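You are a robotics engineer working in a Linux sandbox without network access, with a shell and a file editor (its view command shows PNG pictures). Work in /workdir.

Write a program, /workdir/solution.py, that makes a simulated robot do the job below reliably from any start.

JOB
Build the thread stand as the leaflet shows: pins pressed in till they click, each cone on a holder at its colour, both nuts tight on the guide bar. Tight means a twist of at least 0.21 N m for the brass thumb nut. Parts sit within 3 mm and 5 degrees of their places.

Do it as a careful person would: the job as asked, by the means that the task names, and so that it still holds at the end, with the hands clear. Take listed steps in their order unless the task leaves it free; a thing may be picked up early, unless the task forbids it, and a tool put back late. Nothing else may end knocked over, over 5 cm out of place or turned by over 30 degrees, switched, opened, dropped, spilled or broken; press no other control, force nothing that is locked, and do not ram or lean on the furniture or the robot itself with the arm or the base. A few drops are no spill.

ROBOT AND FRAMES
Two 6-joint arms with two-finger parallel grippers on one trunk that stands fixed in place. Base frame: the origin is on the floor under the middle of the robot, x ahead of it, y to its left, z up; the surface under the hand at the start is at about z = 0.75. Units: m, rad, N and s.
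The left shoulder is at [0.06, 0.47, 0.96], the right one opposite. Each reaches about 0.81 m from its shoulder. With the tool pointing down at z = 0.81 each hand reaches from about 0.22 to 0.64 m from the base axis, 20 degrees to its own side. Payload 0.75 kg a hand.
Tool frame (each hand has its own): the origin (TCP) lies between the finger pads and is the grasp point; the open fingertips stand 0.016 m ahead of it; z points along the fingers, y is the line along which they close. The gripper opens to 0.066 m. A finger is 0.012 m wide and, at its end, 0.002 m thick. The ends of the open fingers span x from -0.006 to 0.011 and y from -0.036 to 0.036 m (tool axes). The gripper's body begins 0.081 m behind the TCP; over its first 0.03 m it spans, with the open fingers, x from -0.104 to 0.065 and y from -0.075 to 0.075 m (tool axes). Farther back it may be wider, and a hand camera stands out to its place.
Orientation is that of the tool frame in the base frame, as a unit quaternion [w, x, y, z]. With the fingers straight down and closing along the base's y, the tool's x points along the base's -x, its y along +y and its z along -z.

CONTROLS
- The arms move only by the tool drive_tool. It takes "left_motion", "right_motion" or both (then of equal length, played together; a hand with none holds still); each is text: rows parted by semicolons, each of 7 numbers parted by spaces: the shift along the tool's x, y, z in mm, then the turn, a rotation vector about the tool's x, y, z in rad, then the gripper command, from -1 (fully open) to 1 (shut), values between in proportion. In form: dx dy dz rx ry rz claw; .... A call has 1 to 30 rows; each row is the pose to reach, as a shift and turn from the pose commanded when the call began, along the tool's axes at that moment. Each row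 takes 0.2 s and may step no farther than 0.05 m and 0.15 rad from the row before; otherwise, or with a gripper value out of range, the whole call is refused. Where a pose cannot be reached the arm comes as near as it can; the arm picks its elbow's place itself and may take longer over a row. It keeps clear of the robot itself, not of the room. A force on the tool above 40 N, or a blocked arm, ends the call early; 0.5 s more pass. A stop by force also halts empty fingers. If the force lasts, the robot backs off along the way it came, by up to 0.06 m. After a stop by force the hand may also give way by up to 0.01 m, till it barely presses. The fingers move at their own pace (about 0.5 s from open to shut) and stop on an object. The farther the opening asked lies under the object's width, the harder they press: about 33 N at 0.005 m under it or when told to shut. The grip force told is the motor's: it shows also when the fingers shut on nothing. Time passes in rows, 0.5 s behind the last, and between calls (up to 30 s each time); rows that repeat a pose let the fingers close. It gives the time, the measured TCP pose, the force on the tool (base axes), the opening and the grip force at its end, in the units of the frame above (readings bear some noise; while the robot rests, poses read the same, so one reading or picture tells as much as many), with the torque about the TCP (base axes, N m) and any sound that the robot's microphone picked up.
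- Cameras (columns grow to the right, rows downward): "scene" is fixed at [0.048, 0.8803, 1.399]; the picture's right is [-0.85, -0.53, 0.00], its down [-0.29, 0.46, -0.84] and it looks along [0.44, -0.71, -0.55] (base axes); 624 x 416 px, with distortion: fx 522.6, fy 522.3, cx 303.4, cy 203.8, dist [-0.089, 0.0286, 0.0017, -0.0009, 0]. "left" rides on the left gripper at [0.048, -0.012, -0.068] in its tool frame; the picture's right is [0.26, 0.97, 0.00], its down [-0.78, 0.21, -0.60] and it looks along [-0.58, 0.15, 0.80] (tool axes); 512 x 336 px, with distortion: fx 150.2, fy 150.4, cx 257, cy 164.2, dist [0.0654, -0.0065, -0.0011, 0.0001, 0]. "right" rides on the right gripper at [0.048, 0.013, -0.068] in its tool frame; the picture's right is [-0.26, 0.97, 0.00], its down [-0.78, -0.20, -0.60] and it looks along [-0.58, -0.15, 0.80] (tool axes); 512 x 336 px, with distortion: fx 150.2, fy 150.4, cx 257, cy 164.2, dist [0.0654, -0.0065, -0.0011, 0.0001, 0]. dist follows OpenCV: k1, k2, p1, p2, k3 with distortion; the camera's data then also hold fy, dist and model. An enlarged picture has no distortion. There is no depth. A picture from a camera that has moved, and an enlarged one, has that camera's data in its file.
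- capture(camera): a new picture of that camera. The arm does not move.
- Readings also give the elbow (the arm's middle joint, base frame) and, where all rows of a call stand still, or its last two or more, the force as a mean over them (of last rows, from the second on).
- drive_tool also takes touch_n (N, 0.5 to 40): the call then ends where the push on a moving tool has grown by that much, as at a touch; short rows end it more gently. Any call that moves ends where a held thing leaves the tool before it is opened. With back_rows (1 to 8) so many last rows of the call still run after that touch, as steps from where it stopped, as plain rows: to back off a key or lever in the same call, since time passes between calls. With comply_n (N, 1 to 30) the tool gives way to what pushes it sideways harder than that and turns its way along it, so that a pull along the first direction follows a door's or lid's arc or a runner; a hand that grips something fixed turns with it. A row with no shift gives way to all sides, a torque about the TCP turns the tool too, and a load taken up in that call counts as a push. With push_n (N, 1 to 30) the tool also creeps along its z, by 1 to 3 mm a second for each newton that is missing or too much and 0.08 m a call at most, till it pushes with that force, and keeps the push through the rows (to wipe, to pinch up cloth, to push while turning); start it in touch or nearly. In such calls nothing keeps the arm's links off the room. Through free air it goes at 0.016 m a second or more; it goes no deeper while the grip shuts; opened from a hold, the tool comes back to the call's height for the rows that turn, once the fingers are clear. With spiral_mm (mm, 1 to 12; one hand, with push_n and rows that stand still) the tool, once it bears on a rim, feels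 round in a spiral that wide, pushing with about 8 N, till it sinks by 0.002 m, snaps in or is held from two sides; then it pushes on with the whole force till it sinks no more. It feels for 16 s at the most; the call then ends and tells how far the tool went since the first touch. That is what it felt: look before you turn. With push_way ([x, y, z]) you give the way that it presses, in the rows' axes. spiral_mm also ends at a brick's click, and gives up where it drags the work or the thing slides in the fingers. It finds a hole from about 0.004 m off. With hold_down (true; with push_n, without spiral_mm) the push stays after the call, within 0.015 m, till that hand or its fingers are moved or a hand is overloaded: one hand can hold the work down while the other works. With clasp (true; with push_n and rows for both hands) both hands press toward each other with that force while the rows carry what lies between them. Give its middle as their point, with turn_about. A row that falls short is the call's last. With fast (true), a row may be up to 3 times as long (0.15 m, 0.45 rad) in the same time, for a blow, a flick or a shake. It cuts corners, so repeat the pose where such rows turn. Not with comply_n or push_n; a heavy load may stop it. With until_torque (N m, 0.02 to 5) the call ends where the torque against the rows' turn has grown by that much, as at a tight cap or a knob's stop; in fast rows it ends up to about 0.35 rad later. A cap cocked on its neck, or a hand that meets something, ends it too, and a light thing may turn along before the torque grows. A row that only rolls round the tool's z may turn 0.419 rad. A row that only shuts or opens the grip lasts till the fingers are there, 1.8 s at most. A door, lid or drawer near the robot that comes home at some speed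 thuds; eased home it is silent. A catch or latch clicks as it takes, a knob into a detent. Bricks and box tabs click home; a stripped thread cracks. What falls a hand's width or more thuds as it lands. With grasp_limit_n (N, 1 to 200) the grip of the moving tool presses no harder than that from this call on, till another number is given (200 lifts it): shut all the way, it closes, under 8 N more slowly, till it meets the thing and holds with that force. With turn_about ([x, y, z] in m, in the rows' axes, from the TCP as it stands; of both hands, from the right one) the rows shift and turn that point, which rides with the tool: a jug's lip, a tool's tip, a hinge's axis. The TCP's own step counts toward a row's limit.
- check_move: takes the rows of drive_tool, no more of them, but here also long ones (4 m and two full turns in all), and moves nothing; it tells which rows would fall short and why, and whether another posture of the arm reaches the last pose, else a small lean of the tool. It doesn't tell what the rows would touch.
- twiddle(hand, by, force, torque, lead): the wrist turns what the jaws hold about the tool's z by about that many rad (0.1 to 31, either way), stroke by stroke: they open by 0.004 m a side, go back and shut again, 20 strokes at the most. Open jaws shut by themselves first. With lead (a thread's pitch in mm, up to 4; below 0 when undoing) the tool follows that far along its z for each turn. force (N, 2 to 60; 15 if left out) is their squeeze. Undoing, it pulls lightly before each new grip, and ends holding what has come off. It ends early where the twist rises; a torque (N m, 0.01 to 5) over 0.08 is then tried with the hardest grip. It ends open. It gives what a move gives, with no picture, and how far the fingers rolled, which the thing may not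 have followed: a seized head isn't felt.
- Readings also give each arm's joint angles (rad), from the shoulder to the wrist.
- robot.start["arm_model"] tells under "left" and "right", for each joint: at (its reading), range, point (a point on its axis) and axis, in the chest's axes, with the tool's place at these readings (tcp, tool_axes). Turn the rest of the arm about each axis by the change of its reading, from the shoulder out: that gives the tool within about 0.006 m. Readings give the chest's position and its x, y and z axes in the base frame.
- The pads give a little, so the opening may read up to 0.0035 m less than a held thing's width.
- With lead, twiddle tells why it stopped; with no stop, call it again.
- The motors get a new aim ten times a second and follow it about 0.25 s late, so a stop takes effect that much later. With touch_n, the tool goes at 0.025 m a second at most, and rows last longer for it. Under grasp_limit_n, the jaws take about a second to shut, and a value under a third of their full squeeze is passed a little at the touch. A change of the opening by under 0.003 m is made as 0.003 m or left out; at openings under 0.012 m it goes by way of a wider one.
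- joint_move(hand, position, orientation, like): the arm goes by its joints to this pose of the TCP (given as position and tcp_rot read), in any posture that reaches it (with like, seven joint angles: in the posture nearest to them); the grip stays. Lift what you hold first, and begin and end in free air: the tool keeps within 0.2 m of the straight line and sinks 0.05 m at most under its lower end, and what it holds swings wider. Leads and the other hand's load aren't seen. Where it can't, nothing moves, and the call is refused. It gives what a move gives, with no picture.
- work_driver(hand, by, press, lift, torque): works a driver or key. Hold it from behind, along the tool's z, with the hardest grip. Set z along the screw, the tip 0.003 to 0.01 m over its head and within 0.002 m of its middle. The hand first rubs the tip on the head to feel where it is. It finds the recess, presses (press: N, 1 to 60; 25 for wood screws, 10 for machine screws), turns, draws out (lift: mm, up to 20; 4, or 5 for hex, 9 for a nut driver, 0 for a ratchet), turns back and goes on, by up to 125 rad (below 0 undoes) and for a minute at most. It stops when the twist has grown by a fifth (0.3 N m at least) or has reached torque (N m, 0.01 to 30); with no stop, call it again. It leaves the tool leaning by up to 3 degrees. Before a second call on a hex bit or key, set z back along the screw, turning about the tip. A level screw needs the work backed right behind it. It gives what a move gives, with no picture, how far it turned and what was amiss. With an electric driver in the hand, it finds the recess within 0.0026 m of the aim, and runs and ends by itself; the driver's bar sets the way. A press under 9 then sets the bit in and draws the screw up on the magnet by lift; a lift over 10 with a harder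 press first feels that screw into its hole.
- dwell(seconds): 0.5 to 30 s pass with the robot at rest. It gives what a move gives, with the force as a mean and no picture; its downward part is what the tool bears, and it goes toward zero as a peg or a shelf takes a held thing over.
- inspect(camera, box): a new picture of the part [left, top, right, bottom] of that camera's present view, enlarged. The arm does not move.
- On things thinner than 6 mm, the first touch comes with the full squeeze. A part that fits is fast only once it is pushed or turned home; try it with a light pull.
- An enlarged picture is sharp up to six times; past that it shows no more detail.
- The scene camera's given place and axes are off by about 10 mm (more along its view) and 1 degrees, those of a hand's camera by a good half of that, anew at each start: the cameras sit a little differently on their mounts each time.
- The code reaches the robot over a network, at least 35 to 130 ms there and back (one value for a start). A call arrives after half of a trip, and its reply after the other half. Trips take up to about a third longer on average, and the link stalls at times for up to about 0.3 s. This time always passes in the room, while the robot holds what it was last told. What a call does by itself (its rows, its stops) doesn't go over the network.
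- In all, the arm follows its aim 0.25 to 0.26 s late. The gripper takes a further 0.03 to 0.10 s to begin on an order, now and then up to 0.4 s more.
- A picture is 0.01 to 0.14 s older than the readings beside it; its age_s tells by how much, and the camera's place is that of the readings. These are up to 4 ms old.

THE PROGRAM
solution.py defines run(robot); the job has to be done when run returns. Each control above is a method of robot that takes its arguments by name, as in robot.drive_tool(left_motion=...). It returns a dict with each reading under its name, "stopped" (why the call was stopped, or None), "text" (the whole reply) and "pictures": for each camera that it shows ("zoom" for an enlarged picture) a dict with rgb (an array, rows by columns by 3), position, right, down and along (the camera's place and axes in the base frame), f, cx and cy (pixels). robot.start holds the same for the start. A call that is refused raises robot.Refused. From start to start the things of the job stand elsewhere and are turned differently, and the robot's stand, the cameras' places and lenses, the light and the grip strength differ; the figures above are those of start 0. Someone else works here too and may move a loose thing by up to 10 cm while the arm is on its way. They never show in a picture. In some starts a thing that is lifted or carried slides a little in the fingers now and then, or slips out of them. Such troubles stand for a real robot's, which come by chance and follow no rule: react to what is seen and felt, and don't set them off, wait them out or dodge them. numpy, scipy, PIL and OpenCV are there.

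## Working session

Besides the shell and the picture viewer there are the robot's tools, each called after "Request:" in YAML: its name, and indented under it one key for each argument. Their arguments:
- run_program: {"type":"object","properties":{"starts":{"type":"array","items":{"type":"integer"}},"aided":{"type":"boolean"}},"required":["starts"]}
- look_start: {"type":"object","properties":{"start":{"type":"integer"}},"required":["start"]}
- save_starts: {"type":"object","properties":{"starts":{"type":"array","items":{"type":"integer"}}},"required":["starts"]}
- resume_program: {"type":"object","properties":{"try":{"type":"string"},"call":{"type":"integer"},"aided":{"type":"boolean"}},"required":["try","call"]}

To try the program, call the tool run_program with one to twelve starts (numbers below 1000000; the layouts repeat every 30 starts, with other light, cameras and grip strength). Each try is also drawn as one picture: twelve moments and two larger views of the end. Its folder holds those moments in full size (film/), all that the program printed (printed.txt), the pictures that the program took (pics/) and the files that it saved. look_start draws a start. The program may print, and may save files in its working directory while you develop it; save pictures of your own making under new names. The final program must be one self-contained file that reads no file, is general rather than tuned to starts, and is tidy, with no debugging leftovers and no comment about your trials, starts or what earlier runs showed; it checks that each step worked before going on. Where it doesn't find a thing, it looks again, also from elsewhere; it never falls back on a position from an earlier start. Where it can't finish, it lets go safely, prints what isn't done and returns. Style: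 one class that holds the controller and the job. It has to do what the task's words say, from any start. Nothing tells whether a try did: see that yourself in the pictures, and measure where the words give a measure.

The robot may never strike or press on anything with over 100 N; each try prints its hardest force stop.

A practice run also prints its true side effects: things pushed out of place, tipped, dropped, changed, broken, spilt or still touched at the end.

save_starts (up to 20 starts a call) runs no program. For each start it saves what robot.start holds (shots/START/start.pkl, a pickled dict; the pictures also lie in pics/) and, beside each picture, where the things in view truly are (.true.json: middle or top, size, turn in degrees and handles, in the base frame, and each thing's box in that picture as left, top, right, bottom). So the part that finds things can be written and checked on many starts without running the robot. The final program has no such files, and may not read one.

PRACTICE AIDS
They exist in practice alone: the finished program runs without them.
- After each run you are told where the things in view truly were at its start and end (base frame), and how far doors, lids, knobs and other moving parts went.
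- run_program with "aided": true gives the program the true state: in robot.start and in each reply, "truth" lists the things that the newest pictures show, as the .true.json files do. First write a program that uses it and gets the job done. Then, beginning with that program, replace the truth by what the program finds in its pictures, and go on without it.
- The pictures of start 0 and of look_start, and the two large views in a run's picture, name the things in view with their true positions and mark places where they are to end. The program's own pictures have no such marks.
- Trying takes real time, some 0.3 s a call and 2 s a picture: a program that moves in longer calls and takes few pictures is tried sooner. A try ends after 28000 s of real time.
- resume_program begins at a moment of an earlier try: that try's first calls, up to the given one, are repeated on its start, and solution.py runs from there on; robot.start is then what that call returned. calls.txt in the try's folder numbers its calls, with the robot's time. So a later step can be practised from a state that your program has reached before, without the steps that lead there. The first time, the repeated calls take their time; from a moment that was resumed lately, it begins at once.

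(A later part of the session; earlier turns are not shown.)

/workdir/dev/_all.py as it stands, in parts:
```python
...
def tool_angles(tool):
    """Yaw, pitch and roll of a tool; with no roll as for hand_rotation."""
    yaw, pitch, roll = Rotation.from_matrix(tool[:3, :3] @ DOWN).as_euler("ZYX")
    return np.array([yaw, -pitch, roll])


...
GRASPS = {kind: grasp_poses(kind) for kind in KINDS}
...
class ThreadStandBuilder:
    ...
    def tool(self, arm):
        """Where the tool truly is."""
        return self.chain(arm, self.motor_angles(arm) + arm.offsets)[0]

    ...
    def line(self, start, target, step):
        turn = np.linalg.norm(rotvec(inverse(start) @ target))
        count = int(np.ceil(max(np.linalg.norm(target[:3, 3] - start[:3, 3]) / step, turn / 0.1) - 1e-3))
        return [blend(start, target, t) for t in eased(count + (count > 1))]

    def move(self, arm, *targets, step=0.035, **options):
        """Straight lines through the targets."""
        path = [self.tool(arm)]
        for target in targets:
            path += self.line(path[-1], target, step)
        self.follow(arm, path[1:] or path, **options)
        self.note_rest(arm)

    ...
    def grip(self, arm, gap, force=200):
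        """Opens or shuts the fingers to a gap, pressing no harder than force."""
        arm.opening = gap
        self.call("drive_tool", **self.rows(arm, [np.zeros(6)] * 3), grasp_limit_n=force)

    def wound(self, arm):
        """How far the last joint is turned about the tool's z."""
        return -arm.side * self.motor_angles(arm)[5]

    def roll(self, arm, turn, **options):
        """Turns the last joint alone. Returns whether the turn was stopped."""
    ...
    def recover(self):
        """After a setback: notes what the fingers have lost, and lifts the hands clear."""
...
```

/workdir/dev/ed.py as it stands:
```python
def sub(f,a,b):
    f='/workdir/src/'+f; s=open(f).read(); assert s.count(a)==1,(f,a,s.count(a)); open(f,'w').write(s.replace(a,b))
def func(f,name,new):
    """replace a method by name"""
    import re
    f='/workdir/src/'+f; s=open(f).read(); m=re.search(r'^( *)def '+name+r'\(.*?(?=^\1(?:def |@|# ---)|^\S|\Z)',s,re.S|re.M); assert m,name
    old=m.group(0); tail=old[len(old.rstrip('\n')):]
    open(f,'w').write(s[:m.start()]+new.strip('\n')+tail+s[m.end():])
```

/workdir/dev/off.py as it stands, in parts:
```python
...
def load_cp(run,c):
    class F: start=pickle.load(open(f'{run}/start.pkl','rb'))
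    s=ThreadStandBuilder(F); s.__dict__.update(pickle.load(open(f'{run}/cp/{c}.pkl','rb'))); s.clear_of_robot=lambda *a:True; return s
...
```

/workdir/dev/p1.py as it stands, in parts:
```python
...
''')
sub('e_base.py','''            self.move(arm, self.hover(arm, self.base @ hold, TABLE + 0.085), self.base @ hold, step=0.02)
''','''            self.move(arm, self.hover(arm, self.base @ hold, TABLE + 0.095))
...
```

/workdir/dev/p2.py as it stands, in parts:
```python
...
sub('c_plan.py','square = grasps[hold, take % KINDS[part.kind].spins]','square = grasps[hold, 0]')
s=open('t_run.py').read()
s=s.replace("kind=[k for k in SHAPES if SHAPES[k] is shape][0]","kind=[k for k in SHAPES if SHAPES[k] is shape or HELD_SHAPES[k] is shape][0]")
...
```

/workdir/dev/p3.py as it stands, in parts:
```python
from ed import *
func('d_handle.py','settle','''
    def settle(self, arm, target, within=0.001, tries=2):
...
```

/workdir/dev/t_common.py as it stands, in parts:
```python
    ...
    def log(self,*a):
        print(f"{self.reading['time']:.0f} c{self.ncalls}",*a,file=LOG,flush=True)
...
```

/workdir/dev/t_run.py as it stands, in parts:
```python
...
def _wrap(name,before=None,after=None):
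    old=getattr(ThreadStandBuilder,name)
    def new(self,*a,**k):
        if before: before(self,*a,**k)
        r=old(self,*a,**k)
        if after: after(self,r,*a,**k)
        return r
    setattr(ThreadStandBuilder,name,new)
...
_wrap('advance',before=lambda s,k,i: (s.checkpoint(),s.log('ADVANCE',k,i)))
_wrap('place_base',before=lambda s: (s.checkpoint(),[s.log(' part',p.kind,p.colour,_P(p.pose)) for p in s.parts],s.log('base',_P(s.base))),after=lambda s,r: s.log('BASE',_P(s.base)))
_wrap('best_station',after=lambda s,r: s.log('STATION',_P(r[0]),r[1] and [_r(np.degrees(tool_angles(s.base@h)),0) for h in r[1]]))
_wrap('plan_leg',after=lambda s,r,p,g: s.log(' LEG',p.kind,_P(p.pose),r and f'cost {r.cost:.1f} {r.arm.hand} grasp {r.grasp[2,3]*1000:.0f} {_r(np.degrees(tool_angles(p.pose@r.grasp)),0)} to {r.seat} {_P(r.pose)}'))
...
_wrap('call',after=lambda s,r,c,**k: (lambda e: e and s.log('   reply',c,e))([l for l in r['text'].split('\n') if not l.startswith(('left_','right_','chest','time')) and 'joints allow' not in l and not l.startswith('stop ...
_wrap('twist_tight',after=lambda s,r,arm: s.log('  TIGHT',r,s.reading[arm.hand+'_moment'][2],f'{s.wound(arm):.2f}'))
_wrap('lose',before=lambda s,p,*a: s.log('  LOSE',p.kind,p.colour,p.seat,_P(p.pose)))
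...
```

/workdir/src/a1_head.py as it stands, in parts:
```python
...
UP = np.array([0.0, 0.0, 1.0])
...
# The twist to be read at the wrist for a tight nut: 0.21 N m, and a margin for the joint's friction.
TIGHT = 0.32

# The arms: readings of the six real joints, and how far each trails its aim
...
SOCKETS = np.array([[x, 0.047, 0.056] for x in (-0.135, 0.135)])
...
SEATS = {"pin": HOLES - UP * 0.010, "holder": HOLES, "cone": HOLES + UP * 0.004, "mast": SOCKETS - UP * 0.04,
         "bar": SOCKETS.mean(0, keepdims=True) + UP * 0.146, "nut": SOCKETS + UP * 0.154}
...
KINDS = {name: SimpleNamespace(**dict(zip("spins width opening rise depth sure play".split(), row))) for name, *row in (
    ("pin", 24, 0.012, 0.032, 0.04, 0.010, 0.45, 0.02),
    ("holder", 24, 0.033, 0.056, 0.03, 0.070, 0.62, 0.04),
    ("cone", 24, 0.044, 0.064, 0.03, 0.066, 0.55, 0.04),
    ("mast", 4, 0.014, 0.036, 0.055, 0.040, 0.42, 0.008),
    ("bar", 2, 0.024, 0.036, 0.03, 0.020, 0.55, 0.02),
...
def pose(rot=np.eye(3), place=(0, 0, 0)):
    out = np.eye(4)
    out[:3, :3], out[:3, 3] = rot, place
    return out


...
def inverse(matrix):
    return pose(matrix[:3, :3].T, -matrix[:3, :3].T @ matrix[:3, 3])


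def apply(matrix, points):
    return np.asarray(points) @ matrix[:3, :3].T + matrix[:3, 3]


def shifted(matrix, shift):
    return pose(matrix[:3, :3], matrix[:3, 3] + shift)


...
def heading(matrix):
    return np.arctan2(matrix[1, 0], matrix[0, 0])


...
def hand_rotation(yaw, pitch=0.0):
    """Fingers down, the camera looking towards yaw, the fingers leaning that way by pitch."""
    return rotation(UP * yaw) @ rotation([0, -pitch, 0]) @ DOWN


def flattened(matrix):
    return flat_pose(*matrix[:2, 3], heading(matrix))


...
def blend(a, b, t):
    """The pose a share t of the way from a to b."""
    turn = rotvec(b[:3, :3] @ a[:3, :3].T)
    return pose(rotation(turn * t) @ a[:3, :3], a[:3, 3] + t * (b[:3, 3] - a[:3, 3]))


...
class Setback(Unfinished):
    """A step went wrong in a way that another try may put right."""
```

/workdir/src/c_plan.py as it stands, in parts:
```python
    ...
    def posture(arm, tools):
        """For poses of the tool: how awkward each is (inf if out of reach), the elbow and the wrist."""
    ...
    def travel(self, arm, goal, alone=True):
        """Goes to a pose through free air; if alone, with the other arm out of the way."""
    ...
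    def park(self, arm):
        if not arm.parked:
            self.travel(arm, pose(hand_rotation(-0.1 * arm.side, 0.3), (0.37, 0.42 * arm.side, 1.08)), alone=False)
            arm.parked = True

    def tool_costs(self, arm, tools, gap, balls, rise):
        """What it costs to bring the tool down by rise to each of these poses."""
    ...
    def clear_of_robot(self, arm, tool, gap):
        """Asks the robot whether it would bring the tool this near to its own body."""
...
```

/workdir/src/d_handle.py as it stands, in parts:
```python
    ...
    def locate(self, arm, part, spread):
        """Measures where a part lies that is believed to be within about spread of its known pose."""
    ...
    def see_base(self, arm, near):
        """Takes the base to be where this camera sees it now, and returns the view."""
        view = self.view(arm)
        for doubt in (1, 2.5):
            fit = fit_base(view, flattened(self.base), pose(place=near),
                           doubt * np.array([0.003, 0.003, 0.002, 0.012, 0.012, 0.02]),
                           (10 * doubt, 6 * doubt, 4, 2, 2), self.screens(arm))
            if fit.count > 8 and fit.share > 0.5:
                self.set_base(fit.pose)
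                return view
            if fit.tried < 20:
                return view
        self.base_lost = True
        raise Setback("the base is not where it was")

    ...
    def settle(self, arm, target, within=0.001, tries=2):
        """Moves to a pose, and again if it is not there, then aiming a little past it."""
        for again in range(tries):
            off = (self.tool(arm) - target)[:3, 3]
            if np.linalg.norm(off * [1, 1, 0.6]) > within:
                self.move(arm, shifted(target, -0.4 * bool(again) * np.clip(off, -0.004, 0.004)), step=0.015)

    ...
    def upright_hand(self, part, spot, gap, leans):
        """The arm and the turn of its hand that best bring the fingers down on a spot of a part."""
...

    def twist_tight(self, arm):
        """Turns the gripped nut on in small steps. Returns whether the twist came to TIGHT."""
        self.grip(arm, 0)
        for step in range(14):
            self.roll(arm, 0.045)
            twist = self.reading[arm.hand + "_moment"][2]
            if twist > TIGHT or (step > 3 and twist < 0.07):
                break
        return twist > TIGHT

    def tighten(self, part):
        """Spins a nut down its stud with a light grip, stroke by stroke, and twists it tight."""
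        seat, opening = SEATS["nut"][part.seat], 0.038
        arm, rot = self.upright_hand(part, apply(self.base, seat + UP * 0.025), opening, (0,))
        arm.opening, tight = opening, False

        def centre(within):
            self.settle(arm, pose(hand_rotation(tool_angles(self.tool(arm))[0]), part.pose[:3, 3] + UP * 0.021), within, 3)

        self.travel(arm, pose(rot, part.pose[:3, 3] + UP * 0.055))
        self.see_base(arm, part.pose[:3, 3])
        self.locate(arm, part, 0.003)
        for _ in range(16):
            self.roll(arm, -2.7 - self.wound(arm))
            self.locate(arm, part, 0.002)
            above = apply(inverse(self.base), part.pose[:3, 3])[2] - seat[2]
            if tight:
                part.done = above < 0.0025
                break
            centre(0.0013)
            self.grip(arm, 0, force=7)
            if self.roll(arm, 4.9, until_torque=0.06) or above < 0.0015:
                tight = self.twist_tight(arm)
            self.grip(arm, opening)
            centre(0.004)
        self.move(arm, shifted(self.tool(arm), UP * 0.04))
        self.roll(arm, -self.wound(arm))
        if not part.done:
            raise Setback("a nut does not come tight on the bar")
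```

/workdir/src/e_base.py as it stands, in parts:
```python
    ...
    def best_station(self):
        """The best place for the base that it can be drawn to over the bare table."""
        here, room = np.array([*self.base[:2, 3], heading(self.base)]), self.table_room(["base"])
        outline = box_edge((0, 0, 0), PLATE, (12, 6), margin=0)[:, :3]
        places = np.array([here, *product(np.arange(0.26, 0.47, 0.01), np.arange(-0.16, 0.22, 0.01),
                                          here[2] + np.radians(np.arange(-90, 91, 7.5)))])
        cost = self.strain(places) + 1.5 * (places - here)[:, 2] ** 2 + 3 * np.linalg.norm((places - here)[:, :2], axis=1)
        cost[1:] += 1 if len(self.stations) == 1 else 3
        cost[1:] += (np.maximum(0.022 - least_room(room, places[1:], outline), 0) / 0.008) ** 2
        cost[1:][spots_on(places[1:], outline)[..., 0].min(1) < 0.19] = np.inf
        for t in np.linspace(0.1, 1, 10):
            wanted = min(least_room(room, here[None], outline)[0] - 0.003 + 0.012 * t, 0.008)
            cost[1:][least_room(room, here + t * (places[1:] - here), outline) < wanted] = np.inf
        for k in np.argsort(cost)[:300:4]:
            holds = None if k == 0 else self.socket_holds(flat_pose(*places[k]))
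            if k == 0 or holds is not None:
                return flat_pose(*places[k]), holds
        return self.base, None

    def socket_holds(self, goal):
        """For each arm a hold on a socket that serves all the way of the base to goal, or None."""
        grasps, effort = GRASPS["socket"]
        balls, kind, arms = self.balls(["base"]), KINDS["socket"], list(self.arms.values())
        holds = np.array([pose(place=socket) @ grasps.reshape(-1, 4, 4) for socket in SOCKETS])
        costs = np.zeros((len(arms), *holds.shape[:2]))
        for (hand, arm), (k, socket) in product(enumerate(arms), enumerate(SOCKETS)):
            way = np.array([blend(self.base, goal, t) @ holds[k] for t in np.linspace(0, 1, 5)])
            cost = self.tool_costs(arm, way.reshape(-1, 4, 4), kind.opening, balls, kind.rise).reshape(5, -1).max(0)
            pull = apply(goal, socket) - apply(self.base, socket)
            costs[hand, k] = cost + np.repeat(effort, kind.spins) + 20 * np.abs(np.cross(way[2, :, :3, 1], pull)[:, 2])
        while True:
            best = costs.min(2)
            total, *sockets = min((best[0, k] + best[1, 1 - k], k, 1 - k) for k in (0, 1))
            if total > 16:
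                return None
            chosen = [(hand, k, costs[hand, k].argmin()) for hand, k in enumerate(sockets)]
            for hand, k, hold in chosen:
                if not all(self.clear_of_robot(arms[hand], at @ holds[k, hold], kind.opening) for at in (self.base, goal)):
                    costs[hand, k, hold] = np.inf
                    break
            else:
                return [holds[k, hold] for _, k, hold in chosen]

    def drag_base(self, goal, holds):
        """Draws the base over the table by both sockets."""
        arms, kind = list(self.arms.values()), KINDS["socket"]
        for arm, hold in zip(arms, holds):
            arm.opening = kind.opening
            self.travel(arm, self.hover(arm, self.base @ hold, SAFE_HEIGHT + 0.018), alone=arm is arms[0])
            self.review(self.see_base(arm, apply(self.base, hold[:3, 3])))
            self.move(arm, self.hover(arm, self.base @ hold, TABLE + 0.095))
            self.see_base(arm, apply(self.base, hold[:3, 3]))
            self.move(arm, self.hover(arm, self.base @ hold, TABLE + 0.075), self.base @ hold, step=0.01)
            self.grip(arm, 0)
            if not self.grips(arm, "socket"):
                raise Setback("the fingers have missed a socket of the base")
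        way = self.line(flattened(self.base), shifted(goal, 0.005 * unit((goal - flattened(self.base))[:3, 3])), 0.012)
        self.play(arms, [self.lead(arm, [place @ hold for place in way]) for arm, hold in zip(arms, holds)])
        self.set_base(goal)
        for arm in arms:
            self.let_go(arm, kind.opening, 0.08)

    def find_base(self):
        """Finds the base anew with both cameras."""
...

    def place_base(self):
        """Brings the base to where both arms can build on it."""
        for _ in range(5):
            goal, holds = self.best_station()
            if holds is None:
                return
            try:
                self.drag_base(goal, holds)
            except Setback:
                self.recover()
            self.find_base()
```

```bash
cd /workdir/dev && cat > p4.py <<'EOF'
from ed import *
func('d_handle.py','twist_tight','''
    def twist(self, arm):
        """Grips a nut hard and turns it on in small steps, until it is tight or runs free. Returns the twist."""
        self.grip(arm, 0)
        for step in range(14):
            self.roll(arm, 0.045)
            twist = self.reading[arm.hand + "_moment"][2]
            if twist > TIGHT or (step > 3 and twist < FREE):
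                break
        return twist
''')
func('d_handle.py','tighten','''
    def tighten(self, part):
        """Spins a nut down its stud with a light grip, stroke by stroke, and twists it tight."""
        seat, opening = SEATS["nut"][part.seat], 0.038
        arm, rot = self.upright_hand(part, apply(self.base, seat + UP * 0.025), opening, (0,))
        arm.opening, twist, resists = opening, 0, False

        def centre(within):
            self.settle(arm, pose(hand_rotation(tool_angles(self.tool(arm))[0]), part.pose[:3, 3] + UP * 0.021), within, 3)

        self.travel(arm, pose(rot, part.pose[:3, 3] + UP * 0.055))
        self.see_base(arm, part.pose[:3, 3])
        self.locate(arm, part, 0.003)
        for _ in range(20):
            self.roll(arm, -2.7 - self.wound(arm))
            self.locate(arm, part, 0.002)
            above = apply(inverse(self.base), part.pose[:3, 3])[2] - seat[2]
            if twist > TIGHT:
                part.done = above < 0.003
                break
            centre(0.0013)
            if resists:
                twist = self.twist(arm)
                resists = twist > FREE
            else:
                self.grip(arm, 0, force=7)
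                resists = self.roll(arm, 4.9, until_torque=0.06) or above < 0.001
            self.grip(arm, opening)
            centre(0.004)
        self.move(arm, shifted(self.tool(arm), UP * 0.04))
        self.roll(arm, -self.wound(arm))
        if not part.done:
            raise Setback("a nut does not come tight on the bar")
''')
sub('a1_head.py','''TIGHT = 0.32
''','''# Below FREE, a nut still runs freely.
TIGHT, FREE = 0.32, 0.07
''')
sub('e_base.py','''    def socket_holds(self, goal):''','''    def spine(self, arm, tools):
        """For each pose of the tool, points along the middle of the hand and the forearm."""
        _, elbow, wrist = self.posture(arm, tools)
        body = [tools[:, :3] @ (x, 0, z, 1) for x, z in product((-0.06, 0.02), (-0.11, -0.16))]
        return np.stack(body + [wrist + (elbow - wrist) * t for t in np.linspace(0, 1, 6)], 1)

    def socket_holds(self, goal):''')
func('e_base.py','socket_holds','''
    def socket_holds(self, goal):
        """For each arm a hold on a socket that serves all the way of the base to goal, or None."""
        grasps, effort = GRASPS["socket"]
        balls, kind, arms = self.balls(["base"]), KINDS["socket"], list(self.arms.values())
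        holds = np.vstack([pose(place=socket) @ grasps.reshape(-1, 4, 4) for socket in SOCKETS])
        way = np.array([blend(self.base, goal, t) @ holds for t in np.linspace(0, 1, 5)])
        pull = (way[-1] - way[0])[:, :3, 3]
        effort = np.tile(np.repeat(effort, kind.spins), 2) + 20 * np.abs(np.cross(way[2, :, :3, 1], pull)[:, 2])
        left, right = (self.tool_costs(arm, way.reshape(-1, 4, 4), kind.opening, balls, kind.rise).reshape(5, -1).max(0)
                       + effort for arm in arms)
        costs = left[:, None] + right
        for tools in way:
            apart = cdist(*(self.spine(arm, tools).reshape(-1, 3) for arm in arms))
            apart = apart.reshape(len(holds), -1, len(holds), len(apart) // len(holds)).min((1, 3))
            costs += (np.maximum(0.16 - apart, 0) / 0.02) ** 2
        costs[cdist(holds[:, :3, 3], holds[:, :3, 3]) < 0.1] = np.inf
        while costs.min() < 16:
            chosen = np.unravel_index(costs.argmin(), costs.shape)
            for side, (arm, hold) in enumerate(zip(arms, chosen)):
                if not all(self.clear_of_robot(arm, tool, kind.opening) for tool in way[[0, -1], hold]):
                    np.moveaxis(costs, side, 0)[hold] = np.inf
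                    break
            else:
                return holds[list(chosen)]
        return None
''')
func('e_base.py','place_base','''
    def place_base(self):
        """Brings the base to where both arms can build on it."""
        for _ in range(6):
            try:
                if self.base_lost:
                    self.find_base()
                goal, holds = self.best_station()
                if holds is None:
                    return
                self.drag_base(goal, holds)
            except Setback:
                self.recover()
                with suppress(Setback):
                    self.park(self.arms["right"])
''')
sub('e_base.py','''        way = self.line(flattened(self.base), shifted(goal''','''        self.base_lost = True
        way = self.line(flattened(self.base), shifted(goal''')
s=open('t_run.py').read()
s=s.replace("_wrap('twist_tight',after=lambda s,r,arm: s.log('  TIGHT',r,s.reading[arm.hand+'_moment'][2],","_wrap('twist',after=lambda s,r,arm: s.log('  TIGHT',r,").replace("r[1] and [","r[1] is not None and [")
open('t_run.py','w').write(s)
EOF
python3 p4.py; cd ..; cat > dev/o14.py <<'EOF'
import sys; sys.path.insert(0,'/workdir/dev')
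from off import *
import time
for run in ('053_start134','047_start71','053_start120','053_start145','053_start140','047_start115'):
    c=int(open(f'runs/{run}/cp/index').readline().split()[0]); s=load_cp('runs/'+run,c); t=time.time()
    g,h=s.best_station()
    ap=None
    if h is not None: ap=[round(cdist(*(s.spine(a,(blend(s.base,g,t)@x)[None])[0] for a,x in zip(s.arms.values(),h))).min(),3) for t in (0,.5,1)]
    print(run,np.round(s.base[:2,3],3),round(np.degrees(heading(s.base))),'->',np.round(g[:2,3],3),round(np.degrees(heading(g))),h is not None and [np.round(np.degrees(tool_angles(s.base@x)))[:2] for x in h],ap,round(time.time()-t,1))
    os.system(f"grep -m1 STATION runs/{run}/log.txt")
    if run.endswith('134'):
        print('failed pair',cdist(s.spine(s.arms['left'],pose(hand_rotation(0,.175),(.309,-.039,.797))[None])[0],s.spine(s.arms['right'],pose(hand_rotation(0,.7),(.582,-.045,.797))[None])[0]).min())
EOF
python3 dev/o14.py
```

```text
75 c36 STATION [410.0 -70.0 750.0] ax [0.0 0.0] yaw -69 ['[-1 10 0]', '[-1 40 -0]']
76 c37 STATION [360.0 130.0 750.0] ax [0.0 0.0] yaw 71 ['[-4 10 0]', '[86 30 0]']
76 c37 STATION [340.0 80.0 750.0] ax [0.0 0.0] yaw 91 ['[-96 10 0]', '[84 10 0]']
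77 c37 STATION [390.0 -60.0 750.0] ax [0.0 0.0] yaw 140 ['[-40 10 0]', '[50 10 -0]']
77 c37 STATION [370.0 0.0 750.0] ax [0.0 0.0] yaw 129 ['[-74 10 -0]', '[16 -0 0]']
77 c37 STATION [390.0 -60.0 750.0] ax [0.0 0.0] yaw 141 ['[-39 10 -0]', '[-39 10 -0]']
053_start134 [ 0.445 -0.09 ] -1 -> [ 0.41 -0.07] -69 [array([-91.,  40.]), array([-1., 40.])] [np.float64(0.133), np.float64(0.147), np.float64(0.147)] 1.5
failed pair 0.08838240593920597
047_start71 [0.409 0.09 ] -4 -> [0.36 0.13] 71 [array([-4., 10.]), array([86., 30.])] [np.float64(0.172), np.float64(0.224), np.float64(0.224)] 0.8
053_start120 [0.551 0.07 ] 84 -> [0.34 0.08] 91 [array([-96.,  10.]), array([84., 10.])] [np.float64(0.19), np.float64(0.19), np.float64(0.19)] 0.9
053_start145 [ 0.393 -0.021] 140 -> [ 0.39 -0.06] 140 [array([-40.,  10.]), array([50., 10.])] [np.float64(0.233), np.float64(0.233), np.float64(0.233)] 0.9
053_start140 [0.383 0.031] 106 -> [0.37 0.  ] 129 [array([-74.,  10.]), array([16., -0.])] [np.float64(0.231), np.float64(0.231), np.float64(0.231)] 0.8
047_start115 [ 0.393 -0.021] 141 -> [ 0.39 -0.06] 141 [array([-39.,  10.]), array([-39.,  10.])] [np.float64(0.186), np.float64(0.186), np.float64(0.186)] 0.8
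```

```bash
cd /workdir && ls && wc -l src/* && cat mk.sh && cat src/a1_head.py
```

```text
__pycache__
dev
mk.sh
old
pics
runs
shots
solution.py
src
start0
sumlog.sh
truth.txt
v
   261 src/a1_head.py
   217 src/a2_shapes.py
   105 src/a3_space.py
   142 src/a4_maps.py
   252 src/b_arm.py
   241 src/c_plan.py
   219 src/d0_survey.py
   386 src/d_handle.py
   118 src/e_base.py
   116 src/f_job.py
  2057 total
#!/bin/bash
# usage: mk.sh dev/eN.py ["python settings"]
cd /workdir; (cat $(ls src/*.py | grep -v '/z') dev/t_common.py; echo "$2"; cat $1 dev/t_run.py) > solution.py; python3 dev/lint.py solution.py
"""Builds the thread stand of the leaflet with two arms, guided by the hand cameras.

Poses are 4 x 4 matrices in the robot's base frame, lengths are in metres.
"""
from contextlib import suppress
from itertools import product
from types import SimpleNamespace

import cv2
import numpy as np
from scipy import ndimage
from scipy.optimize import least_squares
from scipy.spatial.distance import cdist
from scipy.spatial.transform import Rotation

HANDS = ("left", "right")
TABLE = 0.75
UP = np.array([0.0, 0.0, 1.0])
DOWN = np.diag([-1.0, 1.0, -1.0])
OPEN = 0.066
SAFE_HEIGHT = 0.878

# The twist to be read at the wrist for a tight nut: 0.21 N m, and a margin for the joint's friction.
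# Below FREE, a nut still runs freely.
TIGHT, FREE = 0.32, 0.07

# The arms: readings of the six real joints, and how far each trails its aim
# (rad per N m of weight; rad of friction; rad of friction per N m).
JOINTS = [0, 1, 3, 4, 5, 6]
SAG = np.array([0, 2.55, 2.6, 18, 10, 0]) / 1000
FRICTION = np.array([2.5, 3.2, 3.2, 3.0, 3.6, 3.3]) / 1000
LOAD_FRICTION = np.array([0, 1.5, 1.6, 5, 6, 0]) / 1000
UPPER_ARM, FOREARM, HAND_LENGTH = 0.306, 0.3, 0.2

# Corners of a finger in the tool's frame (mm), y counted from its gripping face.
FINGER = [(x, y, z) for z, half, thick in ((17, 7.5, 4), (-20, 14, 18), (-45, 20, 39), (-62, 22, 39))
          for x in (-half, half) for y in (-0.5, thick)]

# The stand's base, in its own frame: x along it, z up from the table.
PLATE = np.array([0.155, 0.067, 0.016])
HOLES = np.array([[x, -0.013, 0.016] for x in (-0.108, -0.036, 0.036, 0.108)])
MARKS = HOLES * [1, 0, 1] + [0, -0.056, 0]
SOCKETS = np.array([[x, 0.047, 0.056] for x in (-0.135, 0.135)])

# Where the foot of each part is to end, in the base's frame and in the leaflet's order.
SEATS = {"pin": HOLES - UP * 0.010, "holder": HOLES, "cone": HOLES + UP * 0.004, "mast": SOCKETS - UP * 0.04,
         "bar": SOCKETS.mean(0, keepdims=True) + UP * 0.146, "nut": SOCKETS + UP * 0.154}

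# Ways to hold each kind of part, the best first: the height above its foot in mm, and the lean of the
# fingers from its axis in degrees. ROLLS are sideways leans that a hold may have besides, and SHIFTS
# are further holds that only serve to turn a part over.
HOLDS = {"pin": [(64, 20), (64, 10), (64, 30), (60, 38), (55, 46), (50, 55)],
         "holder": [(34, lean) for lean in (5, -5, 15, 25, 35, 45)],
         "cone": [(84, lean) for lean in (5, -5, 15, 25, 35, 45)],
         "mast": [(137, 15), (138, 5), (132, 23), (124, 30)],
         "bar": [(13, lean) for lean in (0, 10, 20, 30, 40)],
         "nut": [(21, lean) for lean in (0, 10, 20, 30, 40)],
         "socket": [(-9, lean) for lean in (10, 0, 20, 30, 40, 48)]}
ROLLS = {"bar": (8, -8, 16, -16)}
SHIFTS = {"cone": [(72, lean * way) for lean in (45, 55, 65, 80, 97, 115, 130) for way in (1, -1)]}

# spins: in how many turns a part is the same; width: what the fingers hold; opening: their gap round it;
# rise: the lift that frees it; depth: how far it slides into its seat; sure: the share of its edges
# that a picture of it shows at least; play: how far it may turn between the pads.
KINDS = {name: SimpleNamespace(**dict(zip("spins width opening rise depth sure play".split(), row))) for name, *row in (
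    ("pin", 24, 0.012, 0.032, 0.04, 0.010, 0.45, 0.02),
    ("holder", 24, 0.033, 0.056, 0.03, 0.070, 0.62, 0.04),
    ("cone", 24, 0.044, 0.064, 0.03, 0.066, 0.55, 0.04),
    ("mast", 4, 0.014, 0.036, 0.055, 0.040, 0.42, 0.008),
    ("bar", 2, 0.024, 0.036, 0.03, 0.020, 0.55, 0.02),
    ("nut", 24, 0.027, 0.046, 0.03, 0.012, 0.6, 0.04),
    ("socket", 4, 0.028, 0.054, 0.04, 0.0, 0.0, 0.0))}

# Level offsets that cover a widening disc evenly, for seeking a hole.
SPIRAL = np.array([[np.cos(2.4 * k), np.sin(2.4 * k), 0] for k in range(24)]) * np.sqrt(np.arange(24))[:, None]


def rotation(vector):
    return cv2.Rodrigues(np.array(vector, float))[0]


def rotvec(matrix):
    return Rotation.from_matrix(matrix[:3, :3]).as_rotvec()


def pose(rot=np.eye(3), place=(0, 0, 0)):
    out = np.eye(4)
    out[:3, :3], out[:3, 3] = rot, place
    return out


def from_twist(six):
    return pose(rotation(six[3:6]), six[:3])


def to_twist(matrix):
    return np.r_[matrix[:3, 3], rotvec(matrix)]


def inverse(matrix):
    return pose(matrix[:3, :3].T, -matrix[:3, :3].T @ matrix[:3, 3])


def apply(matrix, points):
    return np.asarray(points) @ matrix[:3, :3].T + matrix[:3, 3]


def shifted(matrix, shift):
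    return pose(matrix[:3, :3], matrix[:3, 3] + shift)


def flat_pose(x, y, yaw, z=TABLE):
    return pose(rotation(UP * yaw), (x, y, z))


def heading(matrix):
    return np.arctan2(matrix[1, 0], matrix[0, 0])


def wrap(angle):
    return (angle + np.pi) % (2 * np.pi) - np.pi


def unit(vector):
    return vector / (np.linalg.norm(vector, axis=-1, keepdims=True) + 1e-12)


def square_up(matrix):
    u, _, vt = np.linalg.svd(matrix)
    return u @ vt


def hand_rotation(yaw, pitch=0.0):
    """Fingers down, the camera looking towards yaw, the fingers leaning that way by pitch."""
    return rotation(UP * yaw) @ rotation([0, -pitch, 0]) @ DOWN


def flattened(matrix):
    return flat_pose(*matrix[:2, 3], heading(matrix))


def tilt_of(matrix):
    return np.arccos(np.clip(matrix[2, 2], -1, 1))


def blend(a, b, t):
    """The pose a share t of the way from a to b."""
    turn = rotvec(b[:3, :3] @ a[:3, :3].T)
    return pose(rotation(turn * t) @ a[:3, :3], a[:3, 3] + t * (b[:3, 3] - a[:3, 3]))


def project(view, points, camera=None):
    """Pixels at which points show in a view."""
    local = apply(inverse(view.pose if camera is None else camera), points)
    depth = np.maximum(local[..., 2], 1e-4)
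    x, y = local[..., 0] / depth, local[..., 1] / depth
    k1, k2, p1, p2 = view.dist[:4]
    r2 = np.minimum(x * x + y * y, 5)
    gain = 1 + k1 * r2 + k2 * r2 * r2
    return np.stack([view.f * (x * gain + 2 * p1 * x * y + p2 * (r2 + 2 * x * x)) + view.cx,
                     view.fy * (y * gain + p1 * (r2 + 2 * y * y) + 2 * p2 * x * y) + view.cy], -1)


def rays(view, pixels):
    lens = np.array([[view.f, 0, view.cx], [0, view.fy, view.cy], [0, 0, 1]])
    flat = cv2.undistortPointsIter(np.array(pixels, float).reshape(-1, 1, 2), lens, view.dist,
                                   None, None, (3, 30, 1e-8))[:, 0]
    return unit(np.c_[flat, np.ones(len(flat))]) @ view.pose[:3, :3].T


def on_level(view, pixels, z):
    """Where the rays through pixels meet the level z."""
    way, eye = rays(view, pixels), view.pose[:3, 3]
    return eye + way * ((z - eye[2]) / np.minimum(way[:, 2], -1e-3))[:, None]


def in_picture(view, pixels, margin=3):
    size = np.array(view.rgb.shape[1::-1])
    return ((pixels > margin) & (pixels < size - 1 - margin)).all(-1)


def sample(image, pixels):
    grid = np.asarray(pixels, np.float32)
    single = grid.ndim == 2
    grid = np.ascontiguousarray(grid[:, None] if single else grid)
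    out = cv2.remap(image, grid, None, cv2.INTER_LINEAR, borderMode=cv2.BORDER_REPLICATE)
    return out[:, 0] if single else out


def line_edge(a, b, count, margin=0.12):
    """An edge is an array of rows: a point on it and its direction there."""
    a, b = np.array(a, float), np.array(b, float)
    share = np.linspace(margin, 1 - margin, count)[:, None]
    return np.c_[a + (b - a) * share, np.tile(unit(b - a), (count, 1))]


def box_edge(centre, half, counts, sense=1, margin=0.15):
    """A level rectangle; with sense 1 its inside lies to the left, seen from above."""
    corners = np.array(centre) + np.array([[-1, -1, 0], [1, -1, 0], [1, 1, 0], [-1, 1, 0]]) * [*half[:2], 0]
    sides = [line_edge(corners[i], corners[(i + 1) % 4], counts[i % 2], margin) for i in range(4)]
    return np.vstack(sides) * [1, 1, 1, sense, sense, sense]


def ring_edge(centre, radius, count, sense=1):
    """A level circle; with sense 1 its inside lies to the left, seen from above."""
    angle = np.arange(count) * 2 * np.pi / count
    out = np.c_[np.cos(angle), np.sin(angle), 0 * angle]
    return np.c_[np.array(centre) + radius * out, sense * np.cross(UP, out)]


def moved_edge(matrix, edge):
    return np.c_[apply(matrix, edge[:, :3]), edge[:, 3:] @ matrix[:3, :3].T]


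def edge_pixels(view, edge, camera=None):
    """An edge's pixels, and its normals there, which point to its left."""
    pixels = project(view, edge[:, :3], camera)
    along = unit(project(view, edge[:, :3] + 1e-4 * edge[:, 3:], camera) - pixels)
    return pixels, np.c_[along[:, 1], -along[:, 0]]


def find_steps(image, pixels, normals, reach):
    """The steepest rise of the image along each normal (of a colour image: its steepest change)."""
    offsets = np.arange(-reach - 2, reach + 2.01, 0.5)
    along = np.c_[-normals[:, 1], normals[:, 0]]
    grid = pixels[:, None] + normals[:, None] * offsets[None, :, None]
    profile = sum(sample(image, grid + k * along[:, None]) for k in (-1, 0, 1)) / 3
    slope = 2 * ndimage.gaussian_filter1d(profile, 1.6, axis=1, order=1)
    if slope.ndim == 3:
        slope = np.linalg.norm(slope, axis=2)
    peak = np.zeros(slope.shape, bool)
    peak[:, 4:-4] = (slope[:, 4:-4] >= slope[:, 3:-5]) & (slope[:, 4:-4] >= slope[:, 5:-3])
    score = np.maximum(slope, 0) * peak * np.exp(-0.5 * (offsets / reach) ** 2)
    best = np.clip(score.argmax(1), 1, len(offsets) - 2)
    row = np.arange(len(pixels))
    before, top, after = slope[row, best - 1], slope[row, best], slope[row, best + 1]
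    strength = top * (score[row, best] > 0)
    fine = np.clip(0.25 * (before - after) / np.minimum(before - 2 * top + after, -1e-6), -0.5, 0.5)
    return pixels + normals * (offsets[best] + fine)[:, None], strength


def base_edges():
    """The edges of the base, with its light faces to their left."""
    edges = [box_edge((0, 0, PLATE[2]), PLATE, (30, 14), margin=0.04)]
    edges += [box_edge(mark, (0.01985, 0.00685), (6, 4), -1) for mark in MARKS]
    edges += [ring_edge(hole, 0.0036, 16, -1) for hole in HOLES]
    for socket in SOCKETS:
        edges += [box_edge(socket, (0.014, 0.014), (7, 7)), box_edge(socket, (0.0073, 0.0073), (5, 5), -1)]
    return np.vstack(edges)


BASE_EDGES = base_edges()


class Unfinished(Exception):
    """A step of the job could not be done."""


class Setback(Unfinished):
    """A step went wrong in a way that another try may put right."""
```

```bash
cd /workdir && cat src/f_job.py && cat dev/full.py && cat dev/t_run.py
```

```text
    # ---------------------------------------------------------------- the job

    def recover(self):
        """After a setback: notes what the fingers have lost, and lifts the hands clear."""
        for arm in self.arms.values():
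            if arm.held is not None and not self.grips(arm, arm.held.kind):
                self.lose(arm.held, self.tool(arm)[:3, 3])
                arm.held = None
            if arm.parked:
                continue
            if arm.held is None:
                self.grip(arm, min(self.gap(arm) + 0.02, OPEN))
            with suppress(Setback):
                self.move(arm, self.raised(arm, self.tool(arm), min(self.tool(arm)[2, 3] + 0.08, 1.06)), step=0.015)

    def put_away(self, arm):
        """Puts what a hand holds down on a bare spot of the table."""
        room = np.minimum(self.table_room(), 0.06) - 0.05 * np.linalg.norm(GRID - (0.4, 0.25 * arm.side), axis=2)
        place = flat_pose(*GRID.reshape(-1, 2)[room.argmax()], heading(self.tool(arm) @ arm.in_hand))
        self.set_down(arm, place)

    def mount(self, arm, seat, index, final):
        """Puts the held part into a seat, to stay there if final."""
        part = arm.held
        enter = {"pin": self.enter_pin, "mast": self.enter_mast, "bar": self.enter_bar}.get(part.kind, self.enter_over)
        enter(arm, seat)
        if part.kind == "pin":
            home = self.holding(arm, self.base @ seat)
            self.press(arm, home, *((12, 0) if final else (6, 0.006)))
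            if not self.clicked and (self.tool(arm) - home)[2, 3] > 0.008:
                raise Setback("a pin does not go into its hole")
        elif part.kind != "nut":
            self.lower(arm, seat)
        self.let_go(arm, KINDS[part.kind].opening, 0.042 if part.kind != "mast" else 0.095)
        part.seat, part.done = index, part.kind == "pin" and self.clicked
        if part.kind in ("pin", "nut"):
            part.pose = self.base @ shifted(seat, UP * (0 if part.done else 0.005))
        else:
            part.pose = self.base @ seat
            self.see_base(arm, part.pose[:3, 3])
            self.locate(arm, part, 0.002)
            part.done = self.is_home(part) and final

    def is_home(self, part):
        """Whether a part, as it was last seen, sits in its seat."""
        off = inverse(self.seat_stop(part.kind, part.seat).pose) @ part.pose
        aside = 0.0025 if part.kind == "cone" else 0.0045
        return np.linalg.norm(off[:2, 3]) < aside and off[2, 3] < 0.004 and tilt_of(off) < 0.06

    def next_part(self, kind, index):
        """The part that is easiest to bring to a seat."""
        parts = [part for part in self.parts if part.kind == kind and not part.done
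                 and (kind != "cone" or part.colour == THREADS[index])]
        put = self.grasp_costs(parts[0], self.seat_stop(kind, index)).min(2)

        def ease(part):
            take = self.grasp_costs(part, SimpleNamespace(pose=part.pose, seat=None)).min(2)
            return part.seat != index, part.seat is None, min((take + put).min(), 20 + take.min())

        return min(parts, key=ease)

    def advance(self, kind, index):
        """Does the next thing towards filling a seat."""
        part, self.clicked = self.next_part(kind, index), False
        if kind == "pin" and part.seat == index:
            return self.press_pin(part)
        if kind == "nut" and part.seat == index:
            return self.tighten(part)
        leg = self.plan_leg(part, self.seat_stop(kind, index))
        if leg is None:
            if kind in ("holder", "cone") and part.seat is None:
                self.lose(part)
            raise Setback(f"a {kind} is out of reach")
        seat = inverse(self.base) @ leg.pose
        if kind == "bar" and leg.seat is not None:
            # Once it is in the hand, the bar hides the base from the camera.
            self.travel(leg.arm, shifted(leg.pose @ leg.square, UP * 0.04))
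            self.see_base(leg.arm, leg.pose[:3, 3])
        self.take(part, leg)
        for tries_left in (2, 1, 0):
            try:
                if leg.seat is None:
                    return self.set_down(leg.arm, leg.pose)
                return self.mount(leg.arm, seat, leg.seat, leg.seat == index)
            except Setback:
                self.recover()
                if leg.arm.held is None:
                    return
                if self.base_lost or not tries_left:
                    return self.put_away(leg.arm)

    def fill(self, kind, index):
        """Fills one seat, putting right what goes wrong on the way."""
        steps = 0
        while not any(part.done and part.kind == kind and part.seat == index for part in self.parts):
            steps += 1
            if steps > 14:
                raise Unfinished(f"a {kind} could not be fitted")
            try:
                if self.base_lost:
                    self.find_base()
                self.find_lost()
                self.advance(kind, index)
            except Setback:
                self.recover()

    def build(self):
        self.survey()
        self.place_base()
        for kind, seats in SEATS.items():
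            side = 1 if kind in ("holder", "cone") else -1
            for index in np.argsort(side * apply(self.base, seats)[:, 1]):
                self.fill(kind, index)
        for arm in self.arms.values():
            self.park(arm)
def main(s,R,Lf):
    if not s.parts: s.survey()
    if not any(p.seat is not None for p in s.parts): s.place_base()
    for kind, seats in SEATS.items():
        side = 1 if kind in ("holder", "cone") else -1
        for index in np.argsort(side * apply(s.base, seats)[:, 1]):
            if not any(p.done and p.kind==kind and p.seat==index for p in s.parts): s.fill(kind, index)
        if kind==globals().get('STOP'): break
    for arm in s.arms.values(): s.park(arm)

def _r(a,n=1): return '['+' '.join(f'{x:.{n}f}' for x in np.ravel(a))+']'
def _P(P): return 'None' if P is None else f'{_r(P[:3,3]*1000)} ax {_r(np.degrees(P[:2,2]))} yaw {np.degrees(heading(P)):.0f}'
_fit=fit_shape; _fitb=fit_base; S=None; LOG=None
def fit_shape(views,shape,guess,frame,spread,balls=(),**kw):
    f=_fit(views,shape,guess,frame,spread,balls,**kw); kind=[k for k in SHAPES if SHAPES[k] is shape or HELD_SHAPES[k] is shape][0]
    if views and sys._getframe(1).f_code.co_name!='find':
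        n=S.keep(list(views),kind,fit=(kind,guess,frame,spread,np.array(balls,np.float32),f))
        S.log(f'      #{n} {kind}',_P(f.pose),f'sh {f.share:.2f} mv',_r((f.pose[:3,3]-guess[:3,3])*1000))
    return f
def fit_base(view,guess,frame,spread,reaches,balls=()):
    f=_fitb(view,guess,frame,spread,reaches,balls); n=S.keep(view,'base',base=(guess,frame,spread,reaches,np.array(balls,np.float32),f))
    S.log(f'      #{n} base n {f.count} sh {f.share:.2f} mv',_r(to_twist(inverse(frame)@f.pose@inverse(guess)@frame)*[1000,1000,1000,57,57,57])); return f
def _wrap(name,before=None,after=None):
    old=getattr(ThreadStandBuilder,name)
    def new(self,*a,**k):
        if before: before(self,*a,**k)
        r=old(self,*a,**k)
        if after: after(self,r,*a,**k)
        return r
    setattr(ThreadStandBuilder,name,new)
def _say(s,*a): s.log(*a); print(f"{s.reading['time']:.0f} c{s.ncalls}",*a)
_wrap('move',after=lambda s,r,arm,*T,**k: s.state(arm,'    move',T[-1]))
_wrap('travel',after=lambda s,r,arm,T,*a,**k: s.state(arm,f'    travel {arm.hand} {_r(T[:3,3],3)} {_r(np.degrees(tool_angles(T)),0)}',T))
_wrap('grip',after=lambda s,r,arm,*T,**k: s.state(arm,'    grip'))
_wrap('peck',after=lambda s,r,arm,T,d: s.state(arm,f'   peck {r*1000:.1f}',T))
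_wrap('advance',before=lambda s,k,i: (s.checkpoint(),s.log('ADVANCE',k,i)))
_wrap('place_base',before=lambda s: (s.checkpoint(),[s.log(' part',p.kind,p.colour,_P(p.pose)) for p in s.parts],s.log('base',_P(s.base))),after=lambda s,r: s.log('BASE',_P(s.base)))
_wrap('best_station',after=lambda s,r: s.log('STATION',_P(r[0]),r[1] is not None and [_r(np.degrees(tool_angles(s.base@h)),0) for h in r[1]]))
_wrap('plan_leg',after=lambda s,r,p,g: s.log(' LEG',p.kind,_P(p.pose),r and f'cost {r.cost:.1f} {r.arm.hand} grasp {r.grasp[2,3]*1000:.0f} {_r(np.degrees(tool_angles(p.pose@r.grasp)),0)} to {r.seat} {_P(r.pose)}'))
_wrap('is_home',after=lambda s,r,p: s.log('  SITS',p.kind,r,_P(inverse(s.seat_stop(p.kind,p.seat).pose)@p.pose)))
_wrap('press',before=lambda s,arm,T,*a: setattr(s,'_pt',T),after=lambda s,r,arm,T,*a: (s.state(arm,f'  PRESS {s.clicked}',T),setattr(s,'_pt',None)))
_wrap('follow',after=lambda s,r,arm,path,pushes=None,**k: getattr(s,'_pt',None) is not None and s.state(arm,f'     press {pushes[-1]:.0f} lead {_r((path[-1]-s._pt)[:2,3]*1000)}',s._pt))
_wrap('see_foot',after=lambda s,r,arm,m: s.log('     foot',_r(1000*(apply(s.tool(arm),arm.in_hand[:3,3])-apply(s.base,m)))))
_wrap('find',after=lambda s,r,v,kind,col,*a: s.log('  FIND',kind,col,[_P(p) for p in r]))
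_wrap('calibrate',after=lambda s,r: s.log('   calib',_P(s.base)))
_wrap('call',after=lambda s,r,c,**k: (lambda e: e and s.log('   reply',c,e))([l for l in r['text'].split('\n') if not l.startswith(('left_','right_','chest','time')) and 'joints allow' not in l and not l.startswith('stops so far')]))
_wrap('twist',after=lambda s,r,arm: s.log('  TIGHT',r,f'{s.wound(arm):.2f}'))
_wrap('lose',before=lambda s,p,*a: s.log('  LOSE',p.kind,p.colour,p.seat,_P(p.pose)))
_wrap('feel_down',after=lambda s,r,arm,d: s.state(arm,'  FELT'))
def _init(self,*a):
    Exception.__init__(self,*a); _say(S,'!!',type(self).__name__,*a)
Unfinished.__init__=_init
class _Counter:
    def __init__(s,robot,start): s._r=robot; s.start=start; s.Refused=robot.Refused
    def __getattr__(s,name):
        f=getattr(s._r,name)
        def g(**k): S.ncalls+=1; return f(**k)
        return g
import sys
def run(robot):
    global S,LOG
    import time,traceback,pickle; t0=time.time(); np.set_printoptions(suppress=True,linewidth=200); LOG=open('log.txt','w')
    now=start=robot.start
    global RESUME
    if now['time']>0.5:
        import glob
        for f in sorted(glob.glob('/workdir/runs/*/cp/index')):
            for l in open(f):
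                c,t,*p=map(float,l.split())
                if abs(t-now['time'])<0.3 and np.abs(np.r_[now['left_position'],now['right_position']]-p).max()<0.003: RESUME=(f.split('/')[3],int(c))
        print('resume',RESUME)
    if 'RESUME' in globals(): start=pickle.load(open(f'/workdir/runs/{RESUME[0]}/start.pkl','rb'))
    pickle.dump(start,open('start.pkl','wb'))
    S=s=ThreadStandBuilder(_Counter(robot,start)); s.ncalls=0
    if 'RESUME' in globals():
        s.__dict__.update(pickle.load(open(f'/workdir/runs/{RESUME[0]}/cp/{RESUME[1]}.pkl','rb'))); s.reading=now; s.clicked=False
        for p in s.parts:
            for k,v in dict(failed_holds=[]).items(): p.__dict__.setdefault(k,v)
        if 'left_position' not in now: s.reading=start; s.call('dwell',seconds=0.5)
    try: main(s,s.arms['right'],s.arms['left'])
    except Exception as e: print(repr(e) if isinstance(e,(Unfinished,KeyError)) else traceback.format_exc()[-600:]); s.log(traceback.format_exc())
    s.checkpoint(); print('done',[int(sum(p.done for p in s.of(k))) for k in SEATS],'wall',int(time.time()-t0),'cpu',int(time.process_time()),'sim',s.reading['time'])
```

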